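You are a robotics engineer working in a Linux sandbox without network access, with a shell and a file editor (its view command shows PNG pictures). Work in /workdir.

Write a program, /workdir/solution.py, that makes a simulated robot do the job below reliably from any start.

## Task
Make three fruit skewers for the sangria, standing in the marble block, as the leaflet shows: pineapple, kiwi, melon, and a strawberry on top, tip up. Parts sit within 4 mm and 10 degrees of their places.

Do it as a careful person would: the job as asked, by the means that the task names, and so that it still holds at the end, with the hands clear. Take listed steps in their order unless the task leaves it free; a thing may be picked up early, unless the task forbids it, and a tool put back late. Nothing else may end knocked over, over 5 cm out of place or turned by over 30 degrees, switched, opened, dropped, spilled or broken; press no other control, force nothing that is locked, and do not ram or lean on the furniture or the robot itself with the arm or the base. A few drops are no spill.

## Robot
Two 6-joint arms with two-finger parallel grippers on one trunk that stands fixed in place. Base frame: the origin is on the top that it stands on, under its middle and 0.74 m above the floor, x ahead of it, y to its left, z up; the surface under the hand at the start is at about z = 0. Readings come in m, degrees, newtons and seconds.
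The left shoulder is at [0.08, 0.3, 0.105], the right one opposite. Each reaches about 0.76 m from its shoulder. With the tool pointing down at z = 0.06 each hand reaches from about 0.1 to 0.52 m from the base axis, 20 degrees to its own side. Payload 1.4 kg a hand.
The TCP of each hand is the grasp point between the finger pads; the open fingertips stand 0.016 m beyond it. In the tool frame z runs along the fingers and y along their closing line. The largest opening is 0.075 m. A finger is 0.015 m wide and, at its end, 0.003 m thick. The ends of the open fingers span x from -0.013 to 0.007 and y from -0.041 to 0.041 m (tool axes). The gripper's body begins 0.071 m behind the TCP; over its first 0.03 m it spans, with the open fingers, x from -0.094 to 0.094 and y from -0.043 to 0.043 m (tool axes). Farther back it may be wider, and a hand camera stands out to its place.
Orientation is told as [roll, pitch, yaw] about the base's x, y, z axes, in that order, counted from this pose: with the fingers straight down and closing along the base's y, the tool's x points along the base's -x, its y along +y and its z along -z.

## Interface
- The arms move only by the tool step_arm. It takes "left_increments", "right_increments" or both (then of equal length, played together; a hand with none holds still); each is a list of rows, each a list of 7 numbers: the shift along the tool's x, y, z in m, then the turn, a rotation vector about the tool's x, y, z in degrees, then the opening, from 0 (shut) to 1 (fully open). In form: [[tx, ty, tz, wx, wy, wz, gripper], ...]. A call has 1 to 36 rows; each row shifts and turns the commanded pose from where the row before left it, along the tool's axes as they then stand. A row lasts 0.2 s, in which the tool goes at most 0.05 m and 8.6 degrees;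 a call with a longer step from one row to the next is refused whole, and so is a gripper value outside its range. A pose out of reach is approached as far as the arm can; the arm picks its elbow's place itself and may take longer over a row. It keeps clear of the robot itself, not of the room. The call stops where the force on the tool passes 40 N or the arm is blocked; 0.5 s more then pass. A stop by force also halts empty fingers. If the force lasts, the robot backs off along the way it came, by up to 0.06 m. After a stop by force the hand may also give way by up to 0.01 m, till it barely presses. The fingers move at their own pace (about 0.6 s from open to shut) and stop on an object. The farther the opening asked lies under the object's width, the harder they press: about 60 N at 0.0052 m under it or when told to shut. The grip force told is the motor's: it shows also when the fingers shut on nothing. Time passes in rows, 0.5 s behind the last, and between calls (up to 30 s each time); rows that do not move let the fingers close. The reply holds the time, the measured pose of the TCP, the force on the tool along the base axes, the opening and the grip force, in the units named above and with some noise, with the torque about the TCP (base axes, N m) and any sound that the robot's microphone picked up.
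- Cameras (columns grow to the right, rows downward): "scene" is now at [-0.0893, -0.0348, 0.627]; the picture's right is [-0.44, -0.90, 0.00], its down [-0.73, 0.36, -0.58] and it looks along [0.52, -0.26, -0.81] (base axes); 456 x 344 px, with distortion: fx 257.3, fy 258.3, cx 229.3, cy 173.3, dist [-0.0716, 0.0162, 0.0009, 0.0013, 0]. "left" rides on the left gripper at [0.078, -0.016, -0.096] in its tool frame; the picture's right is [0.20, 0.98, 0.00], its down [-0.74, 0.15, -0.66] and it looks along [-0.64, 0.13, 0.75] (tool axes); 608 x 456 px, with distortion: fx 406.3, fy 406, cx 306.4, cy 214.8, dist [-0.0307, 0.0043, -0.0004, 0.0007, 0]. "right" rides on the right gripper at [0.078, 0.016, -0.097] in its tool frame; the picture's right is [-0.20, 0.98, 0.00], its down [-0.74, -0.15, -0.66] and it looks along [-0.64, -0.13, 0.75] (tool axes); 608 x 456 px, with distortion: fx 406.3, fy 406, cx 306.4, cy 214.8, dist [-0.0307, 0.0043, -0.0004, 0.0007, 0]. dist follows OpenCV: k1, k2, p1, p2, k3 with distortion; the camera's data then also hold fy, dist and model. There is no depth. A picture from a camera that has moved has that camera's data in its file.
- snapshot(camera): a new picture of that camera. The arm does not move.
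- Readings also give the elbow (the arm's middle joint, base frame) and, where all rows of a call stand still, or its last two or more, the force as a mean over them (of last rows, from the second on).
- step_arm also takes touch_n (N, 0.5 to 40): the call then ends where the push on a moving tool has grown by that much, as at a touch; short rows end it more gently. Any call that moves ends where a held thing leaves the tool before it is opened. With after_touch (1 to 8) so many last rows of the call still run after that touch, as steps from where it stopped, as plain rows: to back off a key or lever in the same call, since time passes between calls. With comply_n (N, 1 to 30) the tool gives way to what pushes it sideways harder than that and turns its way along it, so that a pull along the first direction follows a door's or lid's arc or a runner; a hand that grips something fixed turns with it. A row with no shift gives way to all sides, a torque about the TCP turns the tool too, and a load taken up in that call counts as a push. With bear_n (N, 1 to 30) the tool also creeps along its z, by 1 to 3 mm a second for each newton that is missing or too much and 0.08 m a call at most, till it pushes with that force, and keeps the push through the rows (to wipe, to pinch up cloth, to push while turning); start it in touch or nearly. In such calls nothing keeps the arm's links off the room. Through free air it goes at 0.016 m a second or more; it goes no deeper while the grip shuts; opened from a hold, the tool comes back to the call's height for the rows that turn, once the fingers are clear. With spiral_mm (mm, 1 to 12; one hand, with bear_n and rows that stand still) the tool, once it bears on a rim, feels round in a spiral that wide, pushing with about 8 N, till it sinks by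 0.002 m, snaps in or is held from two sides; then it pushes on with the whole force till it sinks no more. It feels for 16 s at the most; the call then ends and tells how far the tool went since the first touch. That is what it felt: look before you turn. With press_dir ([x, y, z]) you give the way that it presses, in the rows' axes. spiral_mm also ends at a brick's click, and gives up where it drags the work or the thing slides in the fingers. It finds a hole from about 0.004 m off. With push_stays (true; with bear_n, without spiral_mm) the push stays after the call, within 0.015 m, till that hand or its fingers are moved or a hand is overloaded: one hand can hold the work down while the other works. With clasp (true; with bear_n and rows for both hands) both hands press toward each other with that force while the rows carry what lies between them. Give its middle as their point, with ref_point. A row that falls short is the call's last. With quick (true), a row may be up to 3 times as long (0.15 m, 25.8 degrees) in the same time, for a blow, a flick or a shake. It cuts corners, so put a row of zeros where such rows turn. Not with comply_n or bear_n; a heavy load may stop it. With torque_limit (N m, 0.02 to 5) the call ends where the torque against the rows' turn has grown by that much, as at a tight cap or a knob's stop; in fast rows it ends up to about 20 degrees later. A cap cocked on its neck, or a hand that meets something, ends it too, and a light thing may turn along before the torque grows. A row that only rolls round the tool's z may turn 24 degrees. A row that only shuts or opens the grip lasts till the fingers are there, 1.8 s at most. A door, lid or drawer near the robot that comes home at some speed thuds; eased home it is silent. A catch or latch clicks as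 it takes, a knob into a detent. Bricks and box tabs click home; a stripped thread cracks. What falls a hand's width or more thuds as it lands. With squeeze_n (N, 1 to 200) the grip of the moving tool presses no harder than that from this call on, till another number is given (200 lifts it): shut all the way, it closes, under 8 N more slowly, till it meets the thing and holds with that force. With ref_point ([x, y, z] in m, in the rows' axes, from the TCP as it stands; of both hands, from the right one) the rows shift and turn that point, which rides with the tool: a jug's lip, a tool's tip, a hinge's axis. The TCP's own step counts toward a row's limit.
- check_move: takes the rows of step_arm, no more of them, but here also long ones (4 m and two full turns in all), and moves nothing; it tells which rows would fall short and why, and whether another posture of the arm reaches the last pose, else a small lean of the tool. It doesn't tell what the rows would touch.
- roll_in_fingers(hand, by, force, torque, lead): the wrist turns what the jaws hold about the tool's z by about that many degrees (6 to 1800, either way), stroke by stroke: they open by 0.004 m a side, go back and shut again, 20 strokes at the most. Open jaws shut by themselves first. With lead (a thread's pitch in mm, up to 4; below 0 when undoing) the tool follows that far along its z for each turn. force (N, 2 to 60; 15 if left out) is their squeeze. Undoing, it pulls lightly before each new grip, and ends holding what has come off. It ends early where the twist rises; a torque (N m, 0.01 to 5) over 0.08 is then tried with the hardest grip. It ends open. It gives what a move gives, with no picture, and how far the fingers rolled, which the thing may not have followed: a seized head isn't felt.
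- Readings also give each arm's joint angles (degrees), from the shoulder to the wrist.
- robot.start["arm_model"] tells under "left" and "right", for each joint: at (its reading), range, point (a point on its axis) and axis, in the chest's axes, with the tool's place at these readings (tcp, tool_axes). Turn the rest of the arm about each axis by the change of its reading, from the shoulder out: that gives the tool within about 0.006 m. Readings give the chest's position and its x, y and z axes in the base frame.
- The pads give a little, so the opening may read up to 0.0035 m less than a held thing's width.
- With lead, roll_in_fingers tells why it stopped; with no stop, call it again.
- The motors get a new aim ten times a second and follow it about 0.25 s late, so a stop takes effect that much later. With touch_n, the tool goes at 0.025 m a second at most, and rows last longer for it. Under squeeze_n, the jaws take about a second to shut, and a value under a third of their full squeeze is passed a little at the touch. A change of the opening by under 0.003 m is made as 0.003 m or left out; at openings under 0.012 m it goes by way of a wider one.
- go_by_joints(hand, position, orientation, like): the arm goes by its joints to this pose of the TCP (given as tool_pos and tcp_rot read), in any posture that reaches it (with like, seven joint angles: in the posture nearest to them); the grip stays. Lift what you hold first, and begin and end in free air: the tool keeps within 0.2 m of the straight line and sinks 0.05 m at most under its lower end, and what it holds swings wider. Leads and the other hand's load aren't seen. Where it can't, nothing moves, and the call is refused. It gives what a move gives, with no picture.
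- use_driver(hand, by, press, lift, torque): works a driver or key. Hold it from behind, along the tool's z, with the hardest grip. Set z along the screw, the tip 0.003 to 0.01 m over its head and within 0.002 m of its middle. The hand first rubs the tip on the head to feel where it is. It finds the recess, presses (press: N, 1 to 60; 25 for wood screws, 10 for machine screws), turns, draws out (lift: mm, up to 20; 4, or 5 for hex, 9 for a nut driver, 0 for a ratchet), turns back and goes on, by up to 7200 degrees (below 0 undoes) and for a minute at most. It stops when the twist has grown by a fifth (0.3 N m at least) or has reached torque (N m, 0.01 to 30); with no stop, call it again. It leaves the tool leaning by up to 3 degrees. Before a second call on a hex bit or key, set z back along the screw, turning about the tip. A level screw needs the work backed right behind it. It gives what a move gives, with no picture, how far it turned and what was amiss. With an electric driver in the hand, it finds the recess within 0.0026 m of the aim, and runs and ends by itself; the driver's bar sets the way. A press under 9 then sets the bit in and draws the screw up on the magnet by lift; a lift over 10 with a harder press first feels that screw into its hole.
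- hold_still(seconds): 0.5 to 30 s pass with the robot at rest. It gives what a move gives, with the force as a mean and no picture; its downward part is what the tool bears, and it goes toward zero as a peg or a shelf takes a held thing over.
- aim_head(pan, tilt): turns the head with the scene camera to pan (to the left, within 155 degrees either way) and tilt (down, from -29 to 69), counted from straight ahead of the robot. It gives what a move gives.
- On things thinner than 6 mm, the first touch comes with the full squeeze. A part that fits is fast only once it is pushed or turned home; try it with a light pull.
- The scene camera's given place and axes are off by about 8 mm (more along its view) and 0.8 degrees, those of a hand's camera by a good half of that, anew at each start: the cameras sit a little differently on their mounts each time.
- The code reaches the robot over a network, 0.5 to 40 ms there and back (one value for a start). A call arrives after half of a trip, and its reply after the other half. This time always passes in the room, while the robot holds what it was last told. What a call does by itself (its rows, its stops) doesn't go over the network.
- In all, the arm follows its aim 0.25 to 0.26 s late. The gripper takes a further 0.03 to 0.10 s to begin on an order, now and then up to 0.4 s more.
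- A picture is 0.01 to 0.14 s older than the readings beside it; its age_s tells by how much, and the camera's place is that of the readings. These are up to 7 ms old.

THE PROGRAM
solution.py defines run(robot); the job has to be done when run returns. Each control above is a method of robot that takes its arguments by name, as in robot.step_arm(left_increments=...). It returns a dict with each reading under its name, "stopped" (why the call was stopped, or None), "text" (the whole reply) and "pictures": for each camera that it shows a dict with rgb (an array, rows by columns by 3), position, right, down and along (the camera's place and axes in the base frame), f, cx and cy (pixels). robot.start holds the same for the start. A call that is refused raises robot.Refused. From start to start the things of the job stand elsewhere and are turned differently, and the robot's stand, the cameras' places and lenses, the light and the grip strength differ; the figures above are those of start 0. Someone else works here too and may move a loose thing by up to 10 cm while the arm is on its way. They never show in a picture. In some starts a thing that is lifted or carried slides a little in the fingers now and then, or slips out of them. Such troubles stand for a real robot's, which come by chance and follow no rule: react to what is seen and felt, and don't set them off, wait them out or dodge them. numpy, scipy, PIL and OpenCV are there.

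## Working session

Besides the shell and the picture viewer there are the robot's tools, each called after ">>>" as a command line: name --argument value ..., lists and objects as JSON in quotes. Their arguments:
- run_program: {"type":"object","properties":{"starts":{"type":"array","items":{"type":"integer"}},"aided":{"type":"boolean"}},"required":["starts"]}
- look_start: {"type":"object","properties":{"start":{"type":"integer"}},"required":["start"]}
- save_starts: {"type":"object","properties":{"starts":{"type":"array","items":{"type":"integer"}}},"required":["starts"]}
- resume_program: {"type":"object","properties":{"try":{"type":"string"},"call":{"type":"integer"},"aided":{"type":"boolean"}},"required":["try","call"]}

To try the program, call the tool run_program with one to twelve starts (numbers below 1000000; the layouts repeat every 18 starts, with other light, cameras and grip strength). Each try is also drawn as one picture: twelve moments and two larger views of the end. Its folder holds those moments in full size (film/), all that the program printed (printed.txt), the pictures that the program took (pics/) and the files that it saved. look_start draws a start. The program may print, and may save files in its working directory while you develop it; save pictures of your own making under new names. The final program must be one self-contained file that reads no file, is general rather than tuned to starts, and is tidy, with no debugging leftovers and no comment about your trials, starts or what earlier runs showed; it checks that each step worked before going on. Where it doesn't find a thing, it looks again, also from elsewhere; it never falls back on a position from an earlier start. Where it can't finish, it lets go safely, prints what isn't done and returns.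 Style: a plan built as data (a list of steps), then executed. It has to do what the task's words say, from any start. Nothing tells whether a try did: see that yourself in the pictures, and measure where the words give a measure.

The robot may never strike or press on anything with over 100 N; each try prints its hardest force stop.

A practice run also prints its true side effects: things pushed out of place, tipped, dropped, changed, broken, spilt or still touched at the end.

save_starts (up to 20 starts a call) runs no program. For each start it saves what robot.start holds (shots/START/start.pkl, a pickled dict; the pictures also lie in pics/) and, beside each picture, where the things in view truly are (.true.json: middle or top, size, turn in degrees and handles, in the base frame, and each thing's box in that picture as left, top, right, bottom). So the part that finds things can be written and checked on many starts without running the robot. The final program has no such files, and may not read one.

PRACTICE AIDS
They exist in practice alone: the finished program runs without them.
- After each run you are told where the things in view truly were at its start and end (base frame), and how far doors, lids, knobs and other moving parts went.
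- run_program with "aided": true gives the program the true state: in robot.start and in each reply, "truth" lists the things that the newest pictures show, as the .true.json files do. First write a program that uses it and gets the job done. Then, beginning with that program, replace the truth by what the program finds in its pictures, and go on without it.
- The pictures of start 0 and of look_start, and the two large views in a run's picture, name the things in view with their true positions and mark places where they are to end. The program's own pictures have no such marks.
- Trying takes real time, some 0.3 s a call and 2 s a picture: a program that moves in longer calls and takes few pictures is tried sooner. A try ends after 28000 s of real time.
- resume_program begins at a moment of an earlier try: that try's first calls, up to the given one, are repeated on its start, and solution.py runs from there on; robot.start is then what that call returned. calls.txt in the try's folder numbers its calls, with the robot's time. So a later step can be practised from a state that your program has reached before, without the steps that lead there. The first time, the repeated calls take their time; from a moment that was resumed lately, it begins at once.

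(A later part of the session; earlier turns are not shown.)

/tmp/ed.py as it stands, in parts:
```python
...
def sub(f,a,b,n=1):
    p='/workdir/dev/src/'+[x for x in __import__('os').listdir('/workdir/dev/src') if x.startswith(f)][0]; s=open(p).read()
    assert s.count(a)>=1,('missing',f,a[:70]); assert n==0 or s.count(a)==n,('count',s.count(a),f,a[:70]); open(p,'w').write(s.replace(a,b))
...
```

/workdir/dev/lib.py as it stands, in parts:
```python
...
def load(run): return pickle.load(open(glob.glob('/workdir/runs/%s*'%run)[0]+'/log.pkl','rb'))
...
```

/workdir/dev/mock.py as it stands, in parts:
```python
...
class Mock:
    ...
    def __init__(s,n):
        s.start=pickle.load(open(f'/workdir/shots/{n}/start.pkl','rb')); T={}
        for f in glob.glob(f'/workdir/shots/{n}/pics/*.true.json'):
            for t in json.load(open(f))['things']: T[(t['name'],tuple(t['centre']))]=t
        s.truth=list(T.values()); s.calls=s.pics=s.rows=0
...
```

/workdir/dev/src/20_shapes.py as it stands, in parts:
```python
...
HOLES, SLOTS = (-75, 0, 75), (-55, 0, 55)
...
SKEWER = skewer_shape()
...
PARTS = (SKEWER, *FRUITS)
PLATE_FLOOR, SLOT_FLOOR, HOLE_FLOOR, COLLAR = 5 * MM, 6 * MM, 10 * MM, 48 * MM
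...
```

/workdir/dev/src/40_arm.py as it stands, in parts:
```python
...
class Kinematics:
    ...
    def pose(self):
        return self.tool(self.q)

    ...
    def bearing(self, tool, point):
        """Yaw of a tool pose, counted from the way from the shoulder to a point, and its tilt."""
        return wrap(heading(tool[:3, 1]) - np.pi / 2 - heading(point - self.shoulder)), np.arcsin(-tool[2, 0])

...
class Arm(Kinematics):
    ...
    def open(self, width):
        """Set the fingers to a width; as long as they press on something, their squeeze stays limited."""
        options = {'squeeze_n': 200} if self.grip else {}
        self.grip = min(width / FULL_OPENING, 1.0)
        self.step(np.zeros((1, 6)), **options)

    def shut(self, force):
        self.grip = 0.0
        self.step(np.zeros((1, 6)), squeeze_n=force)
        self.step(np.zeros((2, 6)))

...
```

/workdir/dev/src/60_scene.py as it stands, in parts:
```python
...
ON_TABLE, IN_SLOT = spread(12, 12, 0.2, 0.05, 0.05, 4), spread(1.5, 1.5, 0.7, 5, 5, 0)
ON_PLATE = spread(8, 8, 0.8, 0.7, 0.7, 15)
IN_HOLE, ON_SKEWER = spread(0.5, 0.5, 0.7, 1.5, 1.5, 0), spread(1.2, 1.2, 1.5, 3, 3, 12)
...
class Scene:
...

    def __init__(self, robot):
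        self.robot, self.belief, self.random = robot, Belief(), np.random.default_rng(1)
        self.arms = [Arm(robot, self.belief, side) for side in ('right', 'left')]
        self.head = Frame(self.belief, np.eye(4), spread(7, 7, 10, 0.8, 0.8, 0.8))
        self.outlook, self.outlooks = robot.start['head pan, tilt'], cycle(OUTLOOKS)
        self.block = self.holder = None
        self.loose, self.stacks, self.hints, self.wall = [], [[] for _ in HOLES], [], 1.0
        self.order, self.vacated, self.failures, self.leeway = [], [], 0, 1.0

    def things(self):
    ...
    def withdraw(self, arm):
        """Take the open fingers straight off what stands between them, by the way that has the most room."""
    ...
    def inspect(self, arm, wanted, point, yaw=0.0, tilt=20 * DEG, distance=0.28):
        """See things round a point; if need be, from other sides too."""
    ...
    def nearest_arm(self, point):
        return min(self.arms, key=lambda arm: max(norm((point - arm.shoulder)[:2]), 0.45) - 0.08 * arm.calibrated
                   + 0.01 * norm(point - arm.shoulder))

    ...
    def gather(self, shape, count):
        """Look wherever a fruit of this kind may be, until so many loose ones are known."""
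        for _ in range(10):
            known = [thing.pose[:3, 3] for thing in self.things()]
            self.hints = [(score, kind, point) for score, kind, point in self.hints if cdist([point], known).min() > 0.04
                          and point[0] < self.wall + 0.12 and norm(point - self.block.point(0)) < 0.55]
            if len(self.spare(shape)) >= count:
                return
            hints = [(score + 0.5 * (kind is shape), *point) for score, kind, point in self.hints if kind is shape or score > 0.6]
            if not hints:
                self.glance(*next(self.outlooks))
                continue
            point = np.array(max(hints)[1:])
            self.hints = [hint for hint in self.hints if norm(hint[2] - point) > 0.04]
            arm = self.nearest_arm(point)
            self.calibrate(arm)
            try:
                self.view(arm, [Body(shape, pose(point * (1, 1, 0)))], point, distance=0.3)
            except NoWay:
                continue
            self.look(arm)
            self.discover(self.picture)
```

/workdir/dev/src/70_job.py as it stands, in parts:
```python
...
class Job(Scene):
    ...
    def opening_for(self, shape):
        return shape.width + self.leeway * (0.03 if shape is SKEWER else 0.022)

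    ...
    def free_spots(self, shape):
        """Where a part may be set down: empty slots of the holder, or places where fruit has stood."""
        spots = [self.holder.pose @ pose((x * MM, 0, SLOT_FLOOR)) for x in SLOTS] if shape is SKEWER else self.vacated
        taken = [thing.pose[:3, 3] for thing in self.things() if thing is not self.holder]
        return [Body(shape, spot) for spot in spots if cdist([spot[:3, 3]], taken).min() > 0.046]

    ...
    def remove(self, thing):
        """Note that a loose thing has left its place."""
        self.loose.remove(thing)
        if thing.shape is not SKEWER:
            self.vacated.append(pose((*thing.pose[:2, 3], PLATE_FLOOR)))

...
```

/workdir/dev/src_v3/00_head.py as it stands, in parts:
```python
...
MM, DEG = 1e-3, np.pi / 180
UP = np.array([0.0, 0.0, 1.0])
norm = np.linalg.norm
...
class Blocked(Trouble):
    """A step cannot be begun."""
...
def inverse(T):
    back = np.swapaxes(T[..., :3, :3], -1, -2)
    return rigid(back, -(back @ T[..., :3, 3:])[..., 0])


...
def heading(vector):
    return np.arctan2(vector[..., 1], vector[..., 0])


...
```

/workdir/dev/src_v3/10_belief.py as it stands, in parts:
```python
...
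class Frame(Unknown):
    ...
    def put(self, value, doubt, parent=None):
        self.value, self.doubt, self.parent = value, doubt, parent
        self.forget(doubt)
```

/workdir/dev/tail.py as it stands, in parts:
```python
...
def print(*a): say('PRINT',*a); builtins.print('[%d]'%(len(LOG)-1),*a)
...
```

```bash
cd /workdir && cat dev/src/70_job.py
```

```text
# ---------------------------------------------------------------- the job

# The pad point (tool axes) meets the thing's axis at this height; tilts are the tool's lean from that axis.
Grasp = namedtuple('Grasp', 'pad height tilts best_tilt force doubt')
FRUIT_GRASP = Grasp(np.array([0, 0, 10 * MM]), 11 * MM, np.arange(0, 49, 6) * DEG, 27 * DEG, 3,
                    spread(0.8, 0.3, 0.6, 1.5, 2.5, 2))
SKEWER_GRASP = Grasp(np.array([-3 * MM, 0, 8 * MM]), 94 * MM, np.arange(8, 39, 5) * DEG, 12 * DEG, 20,
                     spread(2.5, 0.3, 0.6, 1.5, 3, 2))
TIGHT = 0.45
HOVER, CLOSE, ENGAGED = 10 * MM, 4 * MM, -7 * MM
YAWS = np.r_[-90:-30:15, -32, -25:26:5, 32, 45:91:15] * DEG
PICK_YAWS = np.r_[-115:-30:17, -20:21:10, 30:116:17] * DEG
ANY_TILTS = np.arange(-36, 49, 6) * DEG


def grasp_of(shape):
    return SKEWER_GRASP if shape is SKEWER else FRUIT_GRASP


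def hand_on(shape, yaw, tilt):
    """Pose(s) of the tool in the frame of the thing that it holds."""
    grasp = grasp_of(shape)
    return rigid(pointing(yaw, tilt), grasp.height * UP) @ pose(-grasp.pad)


def approach(shape, tool, near=False):
    """Where the tool pauses on its way to a thing: level and in the fingers' plane for a skewer, else along the fingers."""
    if shape is SKEWER:
        return pose((0.02 if near else 0.05) * np.cross(UP, tool[..., :3, 1])) @ tool
    return tool @ pose(-(shape.height + 6 * MM if near else 0.075) * UP)


def lifted(shape, tool):
    return pose((0.032 if shape is SKEWER else 0.045) * UP) @ tool


def twist_for(shape, yaw):
    """The turn that sets a square part, threaded at a yaw, in line with the block, and the depth that it takes."""
    off = wrap(-yaw, np.pi / 2) * (not shape.round)
    twist = off - np.clip(off, -2 * DEG, 2 * DEG)
    return twist, np.minimum(-2 * ENGAGED + 0.12 * abs(twist), 0.075)


class Job(Scene):
    """The skills. Each one checks its result, and can be begun again from where a failure left things."""

    def seat(self, shape, hole):
        """Where a part goes: what carries it, the axis in that frame, and the heights of the rim and of its place."""
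        if shape is SKEWER:
            return self.block, pose((HOLES[hole] * MM, 0, 0)), BLOCK.height, HOLE_FLOOR
        skewer, *beneath = self.stacks[hole]
        return skewer, np.eye(4), SKEWER.height, COLLAR + sum(fruit.shape.height for fruit in beneath)

    def opening_for(self, shape):
        return shape.width + self.leeway * (0.03 if shape is SKEWER else 0.022)

    def reaches(self, arm, thing, tools):
        """Readings (approach, lifted, near, at the thing) and costs of taking a thing up, or setting it down, by tool poses."""
        shape = thing.shape
        poses = np.stack([approach(shape, tools), lifted(shape, tools), approach(shape, tools, True), tools], 1)
        return self.space(arm, self.opening_for(shape), without=[thing]).rate(poses, self.leeway * 7 * MM)

    def pickups(self, arm, thing, tilts):
        """Yaws, and the readings and costs (tilts by yaws) of taking a thing up."""
        shape, place = thing.shape, thing.pose
        natural = heading((place[:3, 3] - arm.shoulder) @ place[:3, :3])
        yaws = natural + PICK_YAWS if shape.round else natural - wrap(natural, np.pi / 2) + np.array([-90, 0, 90]) * DEG
        q, costs = self.reaches(arm, thing, place @ hand_on(shape, *np.reshape(np.meshgrid(yaws, tilts), (2, -1))))
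        return yaws, q[:, 0].reshape(len(tilts), -1, 6), costs.reshape(len(tilts), -1)

    def deliveries(self, arm, shape, hole, grips):
        """Yaws, and the readings and costs (grips by yaws) of bringing a part, held by each grip, to its seat."""
        base, axis, rim, place = self.seat(shape, hole)
        frame = base.pose @ axis
        yaws = heading((frame[:3, 3] - arm.shoulder) @ frame[:3, :3]) - heading(grips[0, :3, 2]) + YAWS
        twist, depth = twist_for(shape, yaws)
        if shape is SKEWER:
            stations = [(2 * HOVER, yaws), (0, yaws), (place - rim, yaws)]
        else:
            stations = [(HOVER, yaws), (ENGAGED, yaws), ((ENGAGED - depth) / 2, yaws + twist / 2), (-depth, yaws + twist)]
        places = [pose(np.outer(rim + height, UP), np.outer(yaw, UP)) for height, yaw in stations]
        poses = frame @ np.stack(places, 1) @ grips[:, None, None]
        q, costs = self.space(arm, shape.width + 0.014, without=[arm.load]).rate(poses.reshape(-1, len(places), 4, 4), 7 * MM)
        return yaws, q[:, 0], costs.reshape(len(grips), -1) + 4 * abs(twist)

    def efforts(self, shape, things, holes):
        """Costs (arms by holes by things by tilts) of bringing things to holes in one go."""
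        grasp, costs = grasp_of(shape), []
        for arm in self.arms:
            up = np.array([self.pickups(arm, thing, grasp.tilts)[2].min(1) for thing in things])
            down = np.array([self.deliveries(arm, shape, hole, hand_on(shape, 0, grasp.tilts))[2].min(1) for hole in holes])
            bother = 2 * (not arm.calibrated) + 0.3 * (abs(arm.q - PARKED).max() < 5 * DEG)
            costs.append(up + down[:, None] + ((grasp.tilts - grasp.best_tilt) / (14 * DEG)) ** 2 + bother)
        return self.varied(np.array(costs))

    def choose(self, shape, hole):
        """The arm, part and tilt for this hole that leave the most for the holes still to come; None if there are none."""
        things, level = self.spare(shape), len(self.stacks[hole])
        holes = [hole] + [other for other, stack in enumerate(self.stacks) if other != hole and len(stack) == level]
        costs = self.efforts(shape, things, holes)
        table = costs.min((0, 3)).clip(max=100)
        table[0] = 1.1 * table[0] - 200
        pick = linear_sum_assignment(table)[1][0]
        side, tilt = np.unravel_index(costs[:, 0, pick].argmin(), costs[:, 0, pick].shape)
        if np.isfinite(costs[side, 0, pick, tilt]):
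            return self.arms[side], things[pick], grasp_of(shape).tilts[tilt]

    def free_spots(self, shape):
        """Where a part may be set down: empty slots of the holder, or places where fruit has stood."""
        spots = [self.holder.pose @ pose((x * MM, 0, SLOT_FLOOR)) for x in SLOTS] if shape is SKEWER else self.vacated
        taken = [thing.pose[:3, 3] for thing in self.things() if thing is not self.holder]
        return [Body(shape, spot) for spot in spots if cdist([spot[:3, 3]], taken).min() > 0.046]

    def relocate(self, things, spots, onward):
        """Move one of the things to one of the spots, each of which has an onward cost; tells whether there was a way."""
        costs = []
        for arm in self.arms:
            up, down = (np.array([self.pickups(arm, body, ANY_TILTS)[2].min(1) for body in group]) for group in (things, spots))
            costs.append(up[:, None] + down + np.reshape(onward, (-1, 1)) + (ANY_TILTS / (30 * DEG) - 0.5) ** 2)
        costs = self.varied(np.array(costs))
        if np.isinf(costs.min()):
            return False
        side, pick, spot, tilt = np.unravel_index(costs.argmin(), costs.shape)
        self.take(self.arms[side], things[pick], ANY_TILTS[tilt])
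        self.set_down(self.arms[side], [spots[spot]])
        return True

    def bring_nearer(self, shape, hole):
        """Move a part that cannot be brought to a hole in one go to a spot from which it can."""
        spots = self.free_spots(shape)
        return bool(spots) and self.relocate(self.spare(shape), spots, self.efforts(shape, spots, [hole]).min((0, 1, 3)))

    def make_room(self, part):
        """Move away a fruit that crowds a part."""
        def apart(body):
            return norm(body.pose[:2, 3] - part.pose[:2, 3])

        for neighbour in sorted((thing for thing in self.loose if thing.shape is not SKEWER and 0 < apart(thing) < 0.07), key=apart):
            spots = [spot for spot in self.free_spots(neighbour.shape) if apart(spot) > 0.07]
            if spots and self.relocate([neighbour], spots, 0):
                return

    def close_in(self, arm, thing, goal):
        """Readings along a straight and free way of the open fingers toward a thing."""
        path = arm.straight(goal)
        if self.space(arm, without=[thing]).clearance(path)[:, 0].min() < self.leeway * 3 * MM:
            raise Trouble(f'something stands too near the {thing.shape.name}')
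        return path

    def take(self, arm, thing, tilt):
        """Pick a thing up; it is looked at on the way, and the last stretch is felt."""
        shape, grasp = thing.shape, grasp_of(thing.shape)
        self.calibrate(arm)
        arm.open(self.opening_for(shape))
        yaws, q, costs = self.pickups(arm, thing, [tilt])
        grip = hand_on(shape, yaws[self.go_best(arm, q[0], costs[0])], tilt)
        self.see(arm, thing, thing.parent or thing)
        for near in (False, False, True, True):
            station = approach(shape, thing.pose @ grip, near)
            if norm(change(arm.pose, station)[:3]) > 6 * MM:
                arm.follow([self.close_in(arm, thing, station)], 0.012)
                self.see(arm, thing, thing.parent or thing)
        if arm.creep(self.close_in(arm, thing, thing.pose @ grip)) < STALLED:
            arm.settle(thing.pose @ grip, grasp.pad, 1.0 * MM, arm.pose[:3, 1])
            arm.shut(grasp.force)
        if not arm.grips(shape):
            arm.open(self.opening_for(shape))
            arm.follow([arm.straight(station)], 0.012)
            raise Unseen(thing)
        self.remove(thing)
        arm.hold(thing, grasp)
        arm.follow([arm.straight(lifted(shape, arm.pose))], 0.012)

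    def remove(self, thing):
        """Note that a loose thing has left its place."""
        self.loose.remove(thing)
        if thing.shape is not SKEWER:
            self.vacated.append(pose((*thing.pose[:2, 3], PLATE_FLOOR)))

    def set_down(self, arm, spots):
        """Stand the part in the hand on the handiest of the spots, and let go."""
        part, shape = arm.load, arm.load.shape
        if not spots:
            raise Trouble(f'there is no room to set the {shape.name} down')
        turns = pose(MM * UP, np.outer(np.arange(0, 360, 10) * DEG, UP))
        places = np.vstack([spot.pose @ turns for spot in spots])
        q, costs = self.reaches(arm, part, places @ inverse(part.value))
        place = places[self.go_best(arm, q[:, 1], costs)]
        self.look(arm, part)
        tool = place @ inverse(part.value)
        arm.settle(lifted(shape, tool), part.value[:3, 3], MM)
        if arm.creep(arm.straight(tool)) > 2 * STALLED:
            arm.follow([arm.straight(lifted(shape, tool))], 0.012)
            raise Trouble(f'something is in the way of the {shape.name}')
        place = part.pose
        arm.load = None
        arm.open(self.opening_for(shape))
        if shape is SKEWER:
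            part.put(inverse(self.holder.pose) @ place, IN_SLOT, self.holder)
        else:
            part.put(pose((*place[:2, 3], PLATE_FLOOR), heading(place[:3, 0]) * UP), ON_PLATE)
        self.loose.append(part)
        self.withdraw(arm)

    def join(self, arm, hole):
        """Put the part in the hand into its hole or onto its skewer, and let go."""
        part, shape = arm.load, arm.load.shape
        base, axis, rim, place = self.seat(shape, hole)
        if self.unsure(arm, base):
            q, costs = self.deliveries(arm, shape, hole, inverse(part.value)[None])[1:]
            point, tool = carry(base.pose @ axis, 0.05 * UP), arm.tool(q[costs.argmin()])
            self.inspect(arm, [base, part, self.block], point, *arm.bearing(tool, point), 0.27)
        yaws, q, costs = self.deliveries(arm, shape, hole, inverse(part.value)[None])
        yaw = yaws[self.go_best(arm, q, costs[0])]
        twist, depth = twist_for(shape, yaw)
        ahead = (inverse(base.pose @ axis) @ arm.pose)[:3, 2] * (1, 1, 0)

        def tool_at(height):
            turned = yaw + np.interp(height - rim, (-depth, ENGAGED), (twist, 0))
            return base.pose @ axis @ pose(aim + height * UP, turned * UP) @ inverse(part.value)

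        def offset():
            return (inverse(base.pose @ axis) @ part.pose)[:3, 3] - aim - rim * UP

        # The camera judges worst along its line of sight, so a part that does not go on is tried nearer and farther.
        for aim in np.outer((0, -1, 1, -2, 2, -3, 3), ahead / norm(ahead)) * (1.4 if shape is SKEWER else 2.2) * MM:
            self.see(arm, base, part)
            arm.follow([arm.straight(tool_at(rim + CLOSE))], 0.005)
            for _ in range(4):
                arm.settle(tool_at(rim + CLOSE), part.value[:3, 3], 0.5 * MM)
                self.see(arm, base, part)
                if norm(offset()[:2]) < 1.0 * MM and abs(offset()[2] - CLOSE) < 2.5 * MM:
                    break
            else:
                raise Trouble(f'the {shape.name} does not come to rest over its place')
            above = pose((HOVER - CLOSE) * UP) @ arm.pose
            arm.follow([arm.straight(tool_at(rim + ENGAGED))], 0.004)
            if not self.look(arm, part, base) and offset()[2] < ENGAGED / 2 and norm((offset() + aim / 2)[:2]) < 4 * MM:
                break
            arm.follow([arm.straight(above)], 0.008)
        else:
            raise Trouble(f'the {shape.name} does not go on')
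        way_down = [tool_at(height) for height in np.linspace(rim + offset()[2], place + MM, 16)[1:]]
        self.advance(arm, self.space(arm, shape.width + 0.014, without=[part]), way_down, 6 * MM, 0.008)
        turned = heading((inverse(base.pose) @ part.pose)[:3, 0])
        arm.load = None
        arm.open(shape.width + 0.014 + 0.016 * (shape is SKEWER))
        part.put(axis @ pose(place * UP, turned * UP * (shape is not SKEWER)), IN_HOLE if shape is SKEWER else ON_SKEWER, base)
        self.stacks[hole].append(part)
        self.withdraw(arm)

    # ---- steps

    def prepare(self):
        """Get the arms out of the way, find everything and learn the errors of the arm that is nearest."""
        for arm in self.arms:
            if not arm.anchored and abs(arm.q - PARKED).max() > 5 * DEG:
                self.draw_back(arm)
                self.park(arm)
        self.survey()
        if not self.spare(SKEWER):
            self.loose += [Thing(self.belief, SKEWER, pose((x * MM, 0, SLOT_FLOOR)), IN_SLOT, self.holder) for x in SLOTS]
        arm = self.nearest_arm(self.block.point(0))
        self.calibrate(arm)
        self.sight_skewers(arm)
        for shape in FRUITS:
            self.gather(shape, len(HOLES))
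        self.order = sorted(range(len(HOLES)), key=lambda hole: -norm(carry(self.block.pose, (HOLES[hole] * MM, 0, 0)) - arm.shoulder))

    def add(self, shape, rank):
        """Add a part to the skewer of this rank, counted from the far end of the block."""
        if len(self.order) <= rank or len(self.stacks[self.order[rank]]) < PARTS.index(shape):
            raise Blocked('what belongs beneath it is missing')
        hole, level = self.order[rank], PARTS.index(shape)
        arm = next((arm for arm in self.arms if arm.load), None)
        if arm and arm.load.shape is not shape:
            raise Blocked(f'the {arm.load.shape.name} is still in the hand')
        if len(self.stacks[hole]) == level:
            arm = arm or self.fetch(shape, hole)
            self.join(arm, hole)
        part = self.stacks[hole][level]
        arm = arm or self.nearest_arm(part.point(0))
        point = part.point(0.05 * (shape is SKEWER))
        self.inspect(arm, [part, self.stacks[hole][0], self.block], point, arm.bearing(arm.pose, point)[0], 25 * DEG, 0.26)

    def fetch(self, shape, hole):
        """Take up a part for a hole, and tell with which arm."""
        if shape is not SKEWER:
            self.gather(shape, 1)
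        if not self.spare(shape):
            raise Trouble(f'no {shape.name} is to be found')
        for leeway in (1, 1, TIGHT, TIGHT, TIGHT):
            self.leeway = leeway
            choice = self.choose(shape, hole)
            if choice:
                self.take(*choice)
                return choice[0]
            if not self.bring_nearer(shape, hole) and leeway == TIGHT:
                self.make_room(self.spare(shape)[0])
        raise Trouble(f'no {shape.name} can be brought there')

    def finish(self):
        self.let_go()
        for arm in self.arms:
            self.park(arm)

    def let_go(self):
        for arm in self.arms:
            if arm.load:
                self.set_down(arm, self.free_spots(arm.load.shape))

    def recover(self, trouble):
        """Bring what is known up to date after a failure; a part that keeps failing is set down, to be taken anew."""
        for arm in self.arms:
            if arm.load and not arm.grips(arm.load.shape):
                self.hints.append((1, arm.load.shape, arm.load.point(0) * (1, 1, 0)))
                arm.load = None
        thing = getattr(trouble, 'thing', None)
        if thing in self.loose and thing.shape is not SKEWER:
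            self.remove(thing)
            self.hints.append((1, thing.shape, thing.point(0)))
            self.gather(thing.shape, len(self.spare(thing.shape)) + 1)
        elif thing:
            for arm in self.arms:
                self.rise(arm)
            self.survey()
            arm = next((arm for arm in self.arms if arm.load), self.nearest_arm(self.block.point(0)))
            self.inspect(arm, [self.block], self.block.point(BLOCK.height), distance=0.32)
            self.sight_skewers(arm)
        if self.failures % 3 == 0:
            self.let_go()


Step = namedtuple('Step', 'text skill arguments')
PLAN = ([Step('finding the block, the skewers and the fruit', Job.prepare, ())]
        + [Step(f'{shape.name} {rank + 1}', Job.add, (shape, rank)) for shape in PARTS for rank in range(len(HOLES))]
        + [Step('taking the hands away', Job.finish, ())])
ATTEMPTS = 6


def carry_out(job, step):
    """Try a step until it has worked, and tell whether it did."""
    job.failures = 0
    while job.failures < ATTEMPTS:
        try:
            step.skill(job, *step.arguments)
            return True
        except Blocked:
            break
        except Trouble as trouble:
            print(f'{step.text}: {trouble}')
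            job.failures += 1
            try:
                job.recover(trouble)
            except Trouble as further:
                print(f'{step.text}: {further}')
    return False


def run(robot):
    job = Job(robot)
    undone = [step for step in PLAN if not carry_out(job, step)]
    if undone:
        undone = [step for step in PLAN if (step in undone or step is PLAN[-1]) and not carry_out(job, step)]
    print('Not done: ' + ', '.join(step.text for step in undone) if undone else 'All three skewers are made.')
```

```bash
cd /workdir && for s in 97 104; do echo "== $s"; cat runs/022_start$s/printed.txt | head -20; grep -n -E "^(38[4-9]|39[0-9]|40[0-9]|41[0-9]) " runs/022_start$s/log.txt | cut -c1-220; done
```

```text
== 97
[394] strawberry 1: the skewer is not where it was thought to be
[482] All three skewers are made.
339:384   move r 1 legs to [ 26. -10. 132.  30.  91.  -2.] [ 301. -177.   45.] off [-1.2 -2.  -0.5] F [0.0, -0.1, 3.0]
340:385   move r 1 legs to [ 26.  -9. 133.  28.  91.  -2.] [ 302. -177.   40.] off [ 0.  -0.2 -1.1] F [-0.5, -0.9, 1.8]
341:386   move r 1 legs to [ 26.  -8. 133.  27.  91.  -2.] [ 303. -176.   35.] off [ 0.4 -0.3 -0.6] F [-0.1, 0.1, 2.1]
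342:387   move r 1 legs to [ 26.  -7. 134.  26.  91.  -2.] [ 303. -176.   28.] off [2.3 0.8 1.4] F [1.3, -0.7, 1.8]
343:388   move r 1 legs to [ 26.  -6. 134.  24.  91.  -2.] [ 309. -174.   25.] off [-1.7  0.1 -0.4] F [-0.9, 0.4, 1.7]
344:389 settle 1 calls, left [0.4 1.  0.5]
345:391 shut [(31.4, 2.5), (31.4, 2.4)]
346:392   move r 1 legs to [ 26. -10. 126.  36.  91.  -1.] [ 309. -176.   68.] off [-0.9 -0.3  0.7] F [0.7, 0.9, -2.6]
347:393   move r 2 legs to [-22.  -7.  93.  65.  91.  -2.] [ 327. -402.  199.] off [-0.2 -0.9  0.4] F [2.7, -2.6, 3.0]
348:394   look r st 0.97/112 p0.6 c0 | bl hid| sk 0.12/8 c23 sk? 0.13/9 c16 sk? 0.38/27 c89 X| me 0.09/4 p0.2 c26 X| st 0.97/59 p0.7 c0 | H[-1.7 -0.1 -0.5] -24
349:394 PRINT strawberry 1: the skewer is not where it was thought to be
350:395   move r 2 legs to [-128.   22.   57.   72.   90.    0.] [-179. -630.  214.] off [-0.7  1.4 -0.6] F [-0.1, -0.3, 1.6]
351:397 survey [ 264.4 -373.1] [ 436.7 -334.8]
352:398   move r 1 legs to [-10. -50. 120.  82.  96.   8.] [ 144. -317.  174.] off [ 1.4 -1.3 -0.9] F [0.6, -0.4, 3.0]
353:399   look r st 0.94/109 p0.5 c0 | bl 0.01/1 c1 bl? 0.94/99 c16 | me 0.94/33 p0.7 c1 | sk 0.69/11 c2 | ki 0.93/57 p0.7 c1 | pi 1.00/33 p0.9 c2 | H[-1.7 -0.1 -0.5] -25
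354:400   move r 2 legs to [-16.  -7.  94.  66. 100.  18.] [ 332. -382.  198.] off [-0.6 -3.7  1.2] F [-1.7, 1.5, -1.1]
355:401   look r st 0.93/100 p0.6 c25 st? 0.92/99 p0.6 c2 | bl hid| sk 0.97/64 c0 | me 0.98/49 p0.8 c1 | st 0.95/58 p0.8 c0 | st 0.96/52 p0.7 c0 | H[-0.9 -0.1  0.2] -24
356:402   move r 1 legs to [-16.  -6.  94.  66. 102.  18.] [ 332. -387.  195.] off [ 0.1 -0.8 -0.7] F [-1.2, 0.0, 0.7]
357:403 settle 1 calls, left [ 0.3  0.1 -0. ]
358:404   look r st 0.93/100 p0.6 c0 | bl hid| sk 0.97/67 c0 | me 1.00/51 p0.7 c0 | st 0.95/58 p0.8 c0 | st 0.94/51 p0.7 c0 | H[-0.9 -0.1  0.2] -24
359:405   move r 1 legs to [-16.  -7.  97.  63. 102.  18.] [ 332. -388.  184.] off [ 0.4  0.  -0.7] F [2.5, -0.7, 2.5]
360:406   look r st 0.94/101 p0.6 c0 | bl hid| sk 0.96/52 c0 | me 0.97/63 p0.8 c0 | st 0.92/56 p0.8 c1 | st 0.91/49 p0.7 c0 | H[-0.8 -0.1  0.2] -24
361:407   move r 1 legs to [-16.  -8. 109.  53. 102.  18.] [ 333. -386.  139.] off [-0.8 -2.6 -2.5] F [2.4, -1.5, 1.3]
362:409   move r 1 legs to [-11. -14. 107.  62. 104.  22.] [ 307. -362.  166.] off [-1.2 -2.1 -1.3] F [-0.5, -1.6, -2.6]
363:410   move r 2 legs to [-10. -22.  97.  81.  96.  11.] [ 242. -332.  229.] off [ 0.3 -1.  -0.7] F [1.1, -1.4, 3.5]
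364:411   look r bl 0.96/47 c0 | sk 0.74/20 c1 | st 0.98/46 p0.7 c4 | me 1.00/58 p0.7 c0 | sk 0.93/51 c0 | ki 0.96/23 p0.5 c3 | me 1.00/22 p0.9 c0 | 
365:411 choose strawberry hole 1 right at [ 371. -603.    5.] tilt 24 t=853s
366:413   move r 3 legs to [-49.  17.  92.  45.  82. -24.] [ 341. -588.   91.] off [-0.1  0.2  2.6] F [-3.5, 6.2, -3.0]
367:414   look r bl hid| st 0.96/91 p0.7 c1 | 
368:415   move r 1 legs to [-48.  21.  94.  39.  82. -23.] [ 351. -596.   60.] off [-0.3 -0.1  0.4] F [-0.5, 0.0, 1.2]
369:416   look r bl hid| st 0.95/104 p0.6 c0 | st 0.95/105 p0.7 c2 | 
370:417   move r 1 legs to [-48.  22.  94.  37.  82. -23.] [ 353. -596.   55.] off [ 0.9 -1.  -0.3] F [0.4, -1.1, 2.6]
371:418   move r 1 legs to [-48.  23.  94.  37.  82. -23.] [ 356. -597.   50.] off [-0.2 -0.9  0. ] F [-3.7, 2.8, -0.3]
372:419   move r 1 legs to [-48.  23.  94.  36.  82. -23.] [ 358. -599.   45.] off [-0.1  0.4  0.1] F [0.1, -0.8, 1.4]
== 104
[393] strawberry 1: the skewer is not where it was thought to be
[450] strawberry 3: the strawberry is not where it was thought to be
[490] All three skewers are made.
339:384   move l 1 legs to [ -6. -21. 141.  34. 101.  20.] [278. 337.  41.] off [-0.8 -0.3 -0.6] F [0.0, -2.5, 2.4]
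340:385   move l 1 legs to [ -6. -20. 142.  33. 101.  19.] [279. 339.  35.] off [-0.3 -0.8 -0.2] F [-0.2, -1.8, 2.0]
341:386   move l 1 legs to [ -6. -19. 143.  31. 101.  19.] [282. 339.  30.] off [-1.2  0.3 -0.1] F [0.3, -1.2, 2.6]
342:387   move l 1 legs to [ -7. -18. 143.  30. 101.  19.] [284. 341.  25.] off [-1.  -0.2  0.3] F [-1.6, -1.2, 1.5]
343:388 settle 1 calls, left [-0.8  0.8  0.7]
344:390 shut [(30.8, 5.5), (30.8, 5.3)]
345:391   move l 1 legs to [ -7. -21. 135.  41. 100.  17.] [283. 340.  68.] off [-0.2  0.3  0.1] F [0.6, 0.2, -2.3]
346:392   move l 2 legs to [21.  0. 87. 65. 90. -2.] [362. 188. 197.] off [-0.1  0.2  1.7] F [4.1, -3.3, 0.6]
347:393   look l st 0.87/96 p0.6 c1 | bl hid| sk 0.90/65 c52 sk? 0.85/61 c38 sk? 0.85/61 c27 X| me 0.89/40 p0.8 c49 X| ho 0.92/212 c2 | H[-1.2  0.  -1.7] -26
348:393 PRINT strawberry 1: the skewer is not where it was thought to be
349:395   move l 2 legs to [-128.   22.   57.   72.   90.    0.] [-197.  621.  208.] off [-0.2  2.3  1. ] F [3.3, -3.0, -3.0]
350:397 survey [290.8 187. ] [471.3 122.2]
351:399   move l 1 legs to [ 13. -39. 118.  76.  80. -26.] [189. 256. 174.] off [2.3 0.6 3.3] F [1.6, 0.4, 2.9]
352:400   look l st 0.82/92 p0.6 c0 | bl 0.91/106 c50 bl? 0.91/105 c2 | me 1.00/52 p0.8 c1 | sk 0.84/48 c0 | ki 0.98/58 p0.9 c1 | pi 1.00/37 p0.8 c4 | H[-1.2  0.  -1.7] -26
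353:401   move l 2 legs to [ 21.  -2.  90.  62.  85. -12.] [360. 183. 197.] off [0.1 0.3 0.9] F [6.3, -1.5, 4.7]
354:402   look l st 0.92/102 p0.5 c0 | bl hid| sk 0.91/68 c1 | ho 0.95/208 c2 | st 0.79/34 p0.7 c2 | H[-1.2  0.  -1.7] -26
355:403   move l 1 legs to [ 21.  -2.  92.  61.  85. -12.] [359. 183. 192.] off [ 1.1  0.4 -0.4] F [3.5, 0.1, 1.8]
356:408 settle 5 calls, left [-0.1 -0.4  0.6]
357:409   look l st 0.88/98 p0.5 c0 | bl hid| sk 0.87/61 c2 | me 0.98/46 p0.8 c3 | ho 0.94/203 c2 | st 0.81/34 p0.7 c0 | H[-1.2  0.1 -1.7] -26
358:410   move l 1 legs to [ 21.  -3.  95.  58.  85. -12.] [359. 182. 181.] off [ 0.5  0.6 -0.4] F [2.3, -0.5, 0.8]
359:411   look l st 0.87/97 p0.5 c0 | bl hid| sk 0.87/48 c3 | me 1.00/62 p0.8 c1 | ho 0.94/202 c1 | st 0.89/31 p0.7 c1 | H[-1.3  0.1 -1.7] -26
360:412   move l 1 legs to [ 21.  -4. 107.  48.  85. -12.] [361. 184. 136.] off [-0.5  0.4 -1.1] F [3.2, -1.9, 2.4]
361:414   move l 1 legs to [ 20.  -7. 101.  57.  85. -13.] [344. 192. 174.] off [-0.4  1.6  1. ] F [0.2, -0.4, -2.4]
362:415   move l 2 legs to [ 16. -18. 102.  68.  83. -18.] [287. 227. 197.] off [1.2 1.4 2.6] F [3.4, -3.0, 4.0]
363:416   look l bl 0.97/35 c5 | sk 0.77/24 c2 | st 0.92/54 p0.7 c0 | me 0.95/52 p0.9 c3 | sk 0.81/57 c1 | me 1.00/24 p0.7 c2 | ki 0.92/47 p1.0 c1 | 
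364:416 choose strawberry hole 1 left at [ 376. -195.    5.] tilt 36 t=869s
365:418   move l 2 legs to [ 63.  39.  64.  40. 104.  19.] [ 338. -163.   84.] off [-0.1 -0.2  0.9] F [0.9, -0.8, 2.0]
366:419   look l bl hid| st 0.93/85 p0.7 c1 | st 0.82/54 p0.7 c1 | 
```

```bash
cd /workdir && s=117; cat runs/022_start$s/printed.txt | head -20; grep -n -E "^(15[0-9]|16[0-9]|17[0-5]) " runs/022_start$s/log.txt | cut -c1-250; python3 - <<'E'
import pickle
L=pickle.load(open('/workdir/runs/022_start117/log.pkl','rb'))
print(L[162][2]['text'][:900])
E
```

```text
[162] pineapple 2: the right arm was stopped: out of reach
[527] All three skewers are made.
131:150   look r pi 0.91/95 p0.6 c0 | bl hid| sk 1.00/81 c3 | ho 0.94/221 c6 | H[ 0.9 -0.1  0. ] -28
132:151   move r 1 legs to [ 45.  12.  89.  58. 109.  46.] [342. -49. 136.] off [ 1.1 -0.4 -1.5] F [2.9, 3.5, 1.9]
133:153   move r 1 legs to [ 45.  14.  77.  69. 109.  45.] [343. -49. 181.] off [0.5 0.3 0.2] F [-3.7, -3.4, -3.9]
134:154   move r 2 legs to [ 34. -22. 118.  58.  81. -15.] [ 245. -155.  151.] off [ 0.6 -0.5  0. ] F [2.3, 4.1, 2.9]
135:155   look r bl 0.99/194 c0 | sk 0.82/84 c0 | pi 1.00/58 p0.9 c1 | sk 0.91/223 c2 | sk 0.87/118 c8 | ho 0.96/120 c7 | st 0.84/38 p0.7 c0 | 
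136:155 choose pineapple hole 1 right at [225. 254.   5.] tilt 42 t=313s
137:157   move r 2 legs to [ 83.  40.  65.  43. 119.  40.] [181. 221.  78.] off [ 0.1 -0.   2.9] F [0.2, -10.1, -3.4]
138:158   look r bl hid| pi 0.99/92 p0.9 c3 | me 0.89/50 p0.6 c1 | st 0.84/54 p0.6 c0 | ki 0.73/33 p1.0 c1 | me hid| 
139:159   move r 1 legs to [ 80.  47.  62.  38. 117.  37.] [204. 241.  43.] off [-0.6  0.2 -0.5] F [-1.6, -7.0, -0.3]
140:160   look r bl hid| pi 0.97/105 p0.8 c5 | me 0.87/41 p0.5 c0 | st 0.87/53 p0.6 c2 | ki 0.84/38 p0.9 c3 | me hid| 
141:161   move r 1 legs to [ 80.  47.  62.  37. 117.  37.] [207. 242.  37.] off [-0.1  0.9  1.7] F [-2.0, -8.4, -0.3]
142:162 PRINT pineapple 2: the right arm was stopped: out of reach
143:162 choose pineapple hole 1 left at [ 165. -256.    5.] tilt 42 t=325s
144:166   move r 2 legs to [-128.   22.   57.   72.   90.    0.] [-203. -632.  213.] off [-1.2 -2.4  2.2] F [-1.7, -3.5, 0.6]
145:168   move l 1 legs to [61. -4. 95. 74. 92.  8.] [189.  68. 182.] off [-0.3  0.5 -0.8] F [1.5, -2.2, 2.3]
146:169   look l ha 0.83/110 c3 | bl 0.84/193 c6 | sk 0.89/164 c3 | sk 0.92/144 c7 | sk 0.87/73 c3 | pi 0.94/45 p0.5 c0 | 
147:170   move l 1 legs to [ 72. -13. 122.  49. 111.  38.] [167.  38. 117.] off [-0.2  0.4 -1. ] F [2.1, -2.9, 2.5]
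148:171   look l ha 0.89/119 c0 | bl 0.98/197 c7 | sk 0.94/178 c2 | sk 0.93/175 c2 | sk 0.91/90 c8 | pi 0.85/39 p0.6 c4 | 
149:172   move l 1 legs to [68. -0. 95. 72. 94. 17.] [154.  24. 166.] off [-0.4  0.3  1.6] F [-3.1, 4.1, -3.1]
150:173   look l ha 0.86/115 c2 | bl 0.99/184 c1 | sk 0.92/180 c0 | sk 0.93/156 c0 | sk hid| pi 0.97/28 p0.5 c0 | 
151:174   move l 1 legs to [ 63. -23. 135.  34.  98.  12.] [183.  55. 101.] off [ 0.4 -0.2 -1.1] F [0.8, -2.7, 2.3]
152:175   look l ha 0.78/104 c3 | bl 0.98/214 c5 | sk 0.93/204 c1 | sk 0.93/177 c3 | sk 0.90/96 c5 | pi 0.87/41 p0.7 c1 | 
clock: 250.5
left_tool_pos: [-0.2069, 0.6364, 0.2223]
left_tcp_rot: [0.5, -29.1, 127.8]
left_ft_force: [0.0, -0.7, -0.1]
left_ft_torque: [-0.01, 0.03, -0.02]
left_opening: 0.075
left_grasp_force: 0.1
left_joint angles: [-128.3, 22.6, 0.0, 56.5, 71.7, 90.3, -0.4]
left_elbow: [-0.015, 0.3948, 0.3491]
right_tool_pos: [0.21, 0.2476, 0.0429]
right_tcp_rot: [2.5, -41.9, 34.0]
right_ft_force: [-1.6, -5.5, -0.3]
right_ft_torque: [-0.04, 0.01, -0.06]
right_opening: 0.0508
right_grasp_force: 0.0
right_joint angles: [79.8, 47.3, 0.0, 62.6, 36.4, 116.6, 36.7]
right_elbow: [0.0982, -0.0889, 0.2842]
right hand out of reach, approached as far as the arm can: row 1 (row 1: the arm would meet the robot's body; short by 0.004 m and 0.0 degrees)
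right joints allow a turn about the tool's z of: [0.0, -80.0]
chest position: [0.0001, -0.0001, 0.1049]
chest axes: [[1.0, 0.0, 0.0], [0.0, 1.0, 0.0], [0.0, 0.0, 1
```

```bash
cd /workdir && cp -r dev/src dev/src_v4 && cat dev/ed.py && python3 - <<'E'
exec(open('/workdir/dev/ed.py').read())
sub('70','''        turned = heading((inverse(base.pose) @ part.pose)[:3, 0])
        arm.load = None
        arm.open(shape.width + 0.014 + 0.016 * (shape is SKEWER))
        part.put(axis @ pose(place * UP, turned * UP * (shape is not SKEWER)), IN_HOLE if shape is SKEWER else ON_SKEWER, base)
        self.stacks[hole].append(part)
        self.withdraw(arm)
''','''        self.note_seated(part, hole)
        arm.release(shape.width + 0.014 + 0.016 * (shape is SKEWER))
        self.withdraw(arm)

    def note_seated(self, part, hole):
        base, axis, _, place = self.seat(part.shape, hole)
        if part.shape is SKEWER:
            part.put(axis @ pose(place * UP), IN_HOLE, base)
        else:
            part.put(pose(place * UP, heading((inverse(base.pose) @ part.pose)[:3, 0]) * UP), ON_SKEWER, base)
        self.stacks[hole].append(part)

    def note_loose(self, part, spot):
        if part.shape is SKEWER:
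            part.put(inverse(self.holder.pose) @ spot, IN_SLOT, self.holder)
        else:
            part.put(pose((*spot[:2, 3], PLATE_FLOOR), heading(spot[:3, 0]) * UP), ON_PLATE)
        self.loose.append(part)

    def confirm(self, arm, part):
        """See that a part stands where it is thought to, on what carries it."""
        point = part.point(0.05 * (part.shape is SKEWER))
        self.inspect(arm, [part, part.parent, self.block], point, arm.bearing(arm.pose, point)[0], 25 * DEG, 0.26)

    def search_dropped(self, arm):
        """A part that has left the fingers may have sunk onto its seat or into a slot; else it is sought beneath them."""
        part, shape, point = arm.load, arm.load.shape, arm.load.point(0)

        def beneath(place):
            return norm((place[:3, 3] - point)[:2]) < 0.012

        seats = {hole: self.seat(shape, hole) for hole, stack in enumerate(self.stacks) if len(stack) == PARTS.index(shape)}
        holes = [hole for hole, (base, axis, *_) in seats.items() if beneath(base.pose @ axis)]
        slots = [spot.pose for spot in self.free_spots(SKEWER) if shape is SKEWER and beneath(spot.pose)]
        if holes:
            self.note_seated(part, holes[0])
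        elif slots:
            self.note_loose(part, slots[0])
        arm.release(self.opening_for(shape))
        self.withdraw(arm)
        self.hints.append((1, shape, point * (1, 1, 0)))
        if holes or slots:
            try:
                self.confirm(arm, part)
            except Unseen:
                (self.stacks[holes[0]] if holes else self.loose).remove(part)
''')
sub('70','''        place = part.pose
        arm.load = None
        arm.open(self.opening_for(shape))
        if shape is SKEWER:
            part.put(inverse(self.holder.pose) @ place, IN_SLOT, self.holder)
        else:
            part.put(pose((*place[:2, 3], PLATE_FLOOR), heading(place[:3, 0]) * UP), ON_PLATE)
        self.loose.append(part)
        self.withdraw(arm)
''','''        self.note_loose(part, part.pose)
        arm.release(self.opening_for(shape))
        self.withdraw(arm)
''')
sub('70','''        if len(self.order) <= rank or len(self.stacks[self.order[rank]]) < PARTS.index(shape):
            raise Blocked('what belongs beneath it is missing')
        hole, level = self.order[rank], PARTS.index(shape)
''','''        if not self.order or self.confirmed[rank] < PARTS.index(shape):
            raise Blocked('what belongs beneath it is missing')
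        hole, level = self.order[rank], PARTS.index(shape)
''')
sub('70','''        arm = arm or self.nearest_arm(part.point(0))
        point = part.point(0.05 * (shape is SKEWER))
        self.inspect(arm, [part, self.stacks[hole][0], self.block], point, arm.bearing(arm.pose, point)[0], 25 * DEG, 0.26)
''','''        self.confirm(arm or self.nearest_arm(part.point(0)), part)
        self.confirmed[rank] = level + 1
''')
sub('70','''                self.hints.append((1, arm.load.shape, arm.load.point(0) * (1, 1, 0)))
                arm.load = None
''','''                self.search_dropped(arm)
''')
sub('60','''        self.order, self.vacated, self.failures, self.leeway = [], [], 0, 1.0
''','''        self.failures = 0
''')
sub('70','''    def seat(self, shape, hole):''','''    def __init__(self, robot):
        super().__init__(robot)
        self.order, self.confirmed = [], [0] * len(HOLES)
        self.vacated, self.leeway = [], 1.0

    def seat(self, shape, hole):''')
sub('40','''    def shut(self, force):''','''    def release(self, width):
        self.load = None
        self.open(width)

    def shut(self, force):''')
sub('60','''            self.hints = [(score, kind, point) for score, kind, point in self.hints if cdist([point], known).min() > 0.04
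                          and point[0] < self.wall + 0.12 and norm(point - self.block.point(0)) < 0.55]
''','''            self.hints = [(score, kind, point) for score, kind, point in self.hints
                          if cdist([point], known).min() > (0.025 if self.failures else 0.04)
                          and point[0] < self.wall + 0.12 and norm(point - self.block.point(0)) < 0.55]
''')
E
cat dev/mock.py | head -80
```

```text
import sys
def sub(f,a,b,n=1):
    p='/workdir/dev/src/'+[x for x in __import__('os').listdir('/workdir/dev/src') if x.startswith(f)][0]; s=open(p).read()
    assert s.count(a)>=1,('missing',f,a[:70]); assert n==0 or s.count(a)==n,('count',s.count(a),f,a[:70]); open(p,'w').write(s.replace(a,b))
def between(f,a,z,b):
    p='/workdir/dev/src/'+[x for x in __import__('os').listdir('/workdir/dev/src') if x.startswith(f)][0]; s=open(p).read()
    assert s.count(a)==1,('count',s.count(a),f,a[:70]); i=s.index(a); j=s.index(z,i+1) if z else len(s); open(p,'w').write(s[:i]+b+s[j:])
exec(open('/workdir/dev/lib.py').read())
import json
class Mock:
    Refused=ValueError
    def __init__(s,n):
        s.start=pickle.load(open(f'/workdir/shots/{n}/start.pkl','rb')); T={}
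        for f in glob.glob(f'/workdir/shots/{n}/pics/*.true.json'):
            for t in json.load(open(f))['things']: T[(t['name'],tuple(t['centre']))]=t
        s.truth=list(T.values()); s.calls=s.pics=s.rows=0
def mstep(self,rows,**k):
    r=self.robot; r.calls+=1; r.rows+=len(rows)
    self.opening=self.grip*FULL_OPENING or self.want-MM; self.squeeze=10
    self.hand.shape=hand_shape(round(self.opening/MM,1))
def msend(self,commands):
    self.anchored=True; self.robot.calls+=1+len(commands)//36; self.robot.rows+=len(commands)
def mturn(self,t): self.robot.calls+=1; self.passed(self.q+t)
Arm.anchor=lambda s:setattr(s,"anchored",True); Arm.step=mstep; Arm.send=msend; Arm.nudge=mturn; Arm.catch_up=lambda *a:0
def msurvey(self):
    for a in self.arms: self.park(a)
    if self.block: return
    T=self.robot.truth
    self.block=Thing(self.belief,BLOCK,tpose([t for t in T if NAMES.get(t['name']) is BLOCK][0]),ON_TABLE)
    c=np.array(sorted([t['centre'] for t in T if t['name']=='skewer'],key=lambda c:c[1]))
    self.holder=Thing(self.belief,HOLDER,pose(c[1]*(1,1,0),heading(c[2]-c[0])*UP),ON_TABLE)
    self.all=[(NAMES[t['name']],tpose(t)) for t in T if NAMES.get(t['name']) in FRUITS] if 0 else [(NAMES[t['name']],tpose(t)) for t in T if any(NAMES.get(t['name']) is f for f in FRUITS)]
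    for sh in FRUITS:   # hidden ones: put a stand-in on a free grid place of the nearest plate
        while sum(a is sh for a,_ in self.all)<3:
            P=np.array([p[:3,3] for _,p in self.all]); D=cdist(P,P); cand=[P[a]+P[b]-P[c] for a in range(len(P)) for b in range(len(P)) for c in range(len(P)) if max(D[a,c],D[b,c])<.09 and .09<D[a,b]<.12]
            cand=[c for c in cand if cdist([c],P).min()>.05]; self.all.append((sh,pose(cand[0])))
    self.hints=[(1,sh,p[:3,3]) for sh,p in self.all]; self.wall=max(t.pose[0,3] for t in self.things())+.03
def mlook(self,arm,*w):
    self.robot.pics+=1; self.picture=arm; d=arm.robot.start['pictures'][arm.side]; pic=Picture.__new__(Picture); pic.eye=arm.eye; pic.dist=np.array(d['dist']); pic.focal=np.array([d['f']]*2); pic.middle=np.array([d['cx'],d['cy']]); pic.size=np.array([608,456])
    others=[o for a in self.arms for o in(a.hand,a.load) if o]+self.things()
    for t in w[:1]:
        o=pic.outline(t.shape,t.pose,pic.blockers(t.shape,t.pose,[x for x in others if x is not t]))
        if len(o.pixels)<30: print('   little seen',t.shape.name,len(o.pixels))
    return []
def mdisc(self,arm):
    for sh,p in self.all[:]:
        v=carry(inverse(arm.eye.pose),p[:3,3])
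        if abs(v[0]/v[2])<.7 and abs(v[1]/v[2])<.5 and norm(v)<.45: self.loose.append(Thing(self.belief,sh,p,ON_PLATE)); self.all=[x for x in self.all if x[1] is not p]
    self.wall=max(t.pose[0,3] for t in self.things())+.03
Job.glance=lambda *a:0; Job.unsure=lambda *a:False; Job.survey=msurvey; Job.look=mlook; Job.discover=mdisc
_take=Job.take; _open=Arm.open; V='-v' in sys.argv; NOTE=[]
def mtake(self,arm,thing,tilt):
    arm.want=thing.shape.width; NOTE.append('%s%s%d'%(arm.side[0].upper(),thing.shape.name[:2],round(tilt/DEG))); _take(self,arm,thing,tilt)
def mopen(self,w):
    pass
    _open(self,w)
Job.take=mtake; Arm.open=mopen
if __name__=='__main__':
  for n in [int(a) for a in sys.argv[1:] if a.isdigit()]:
    r=Mock(n); t0=time.time(); NOTE.clear(); run(r); print(n,'calls',r.calls,'pics',r.pics,'rows',r.rows,'%.0fs'%(time.time()-t0),' '.join(NOTE),flush=True)
```

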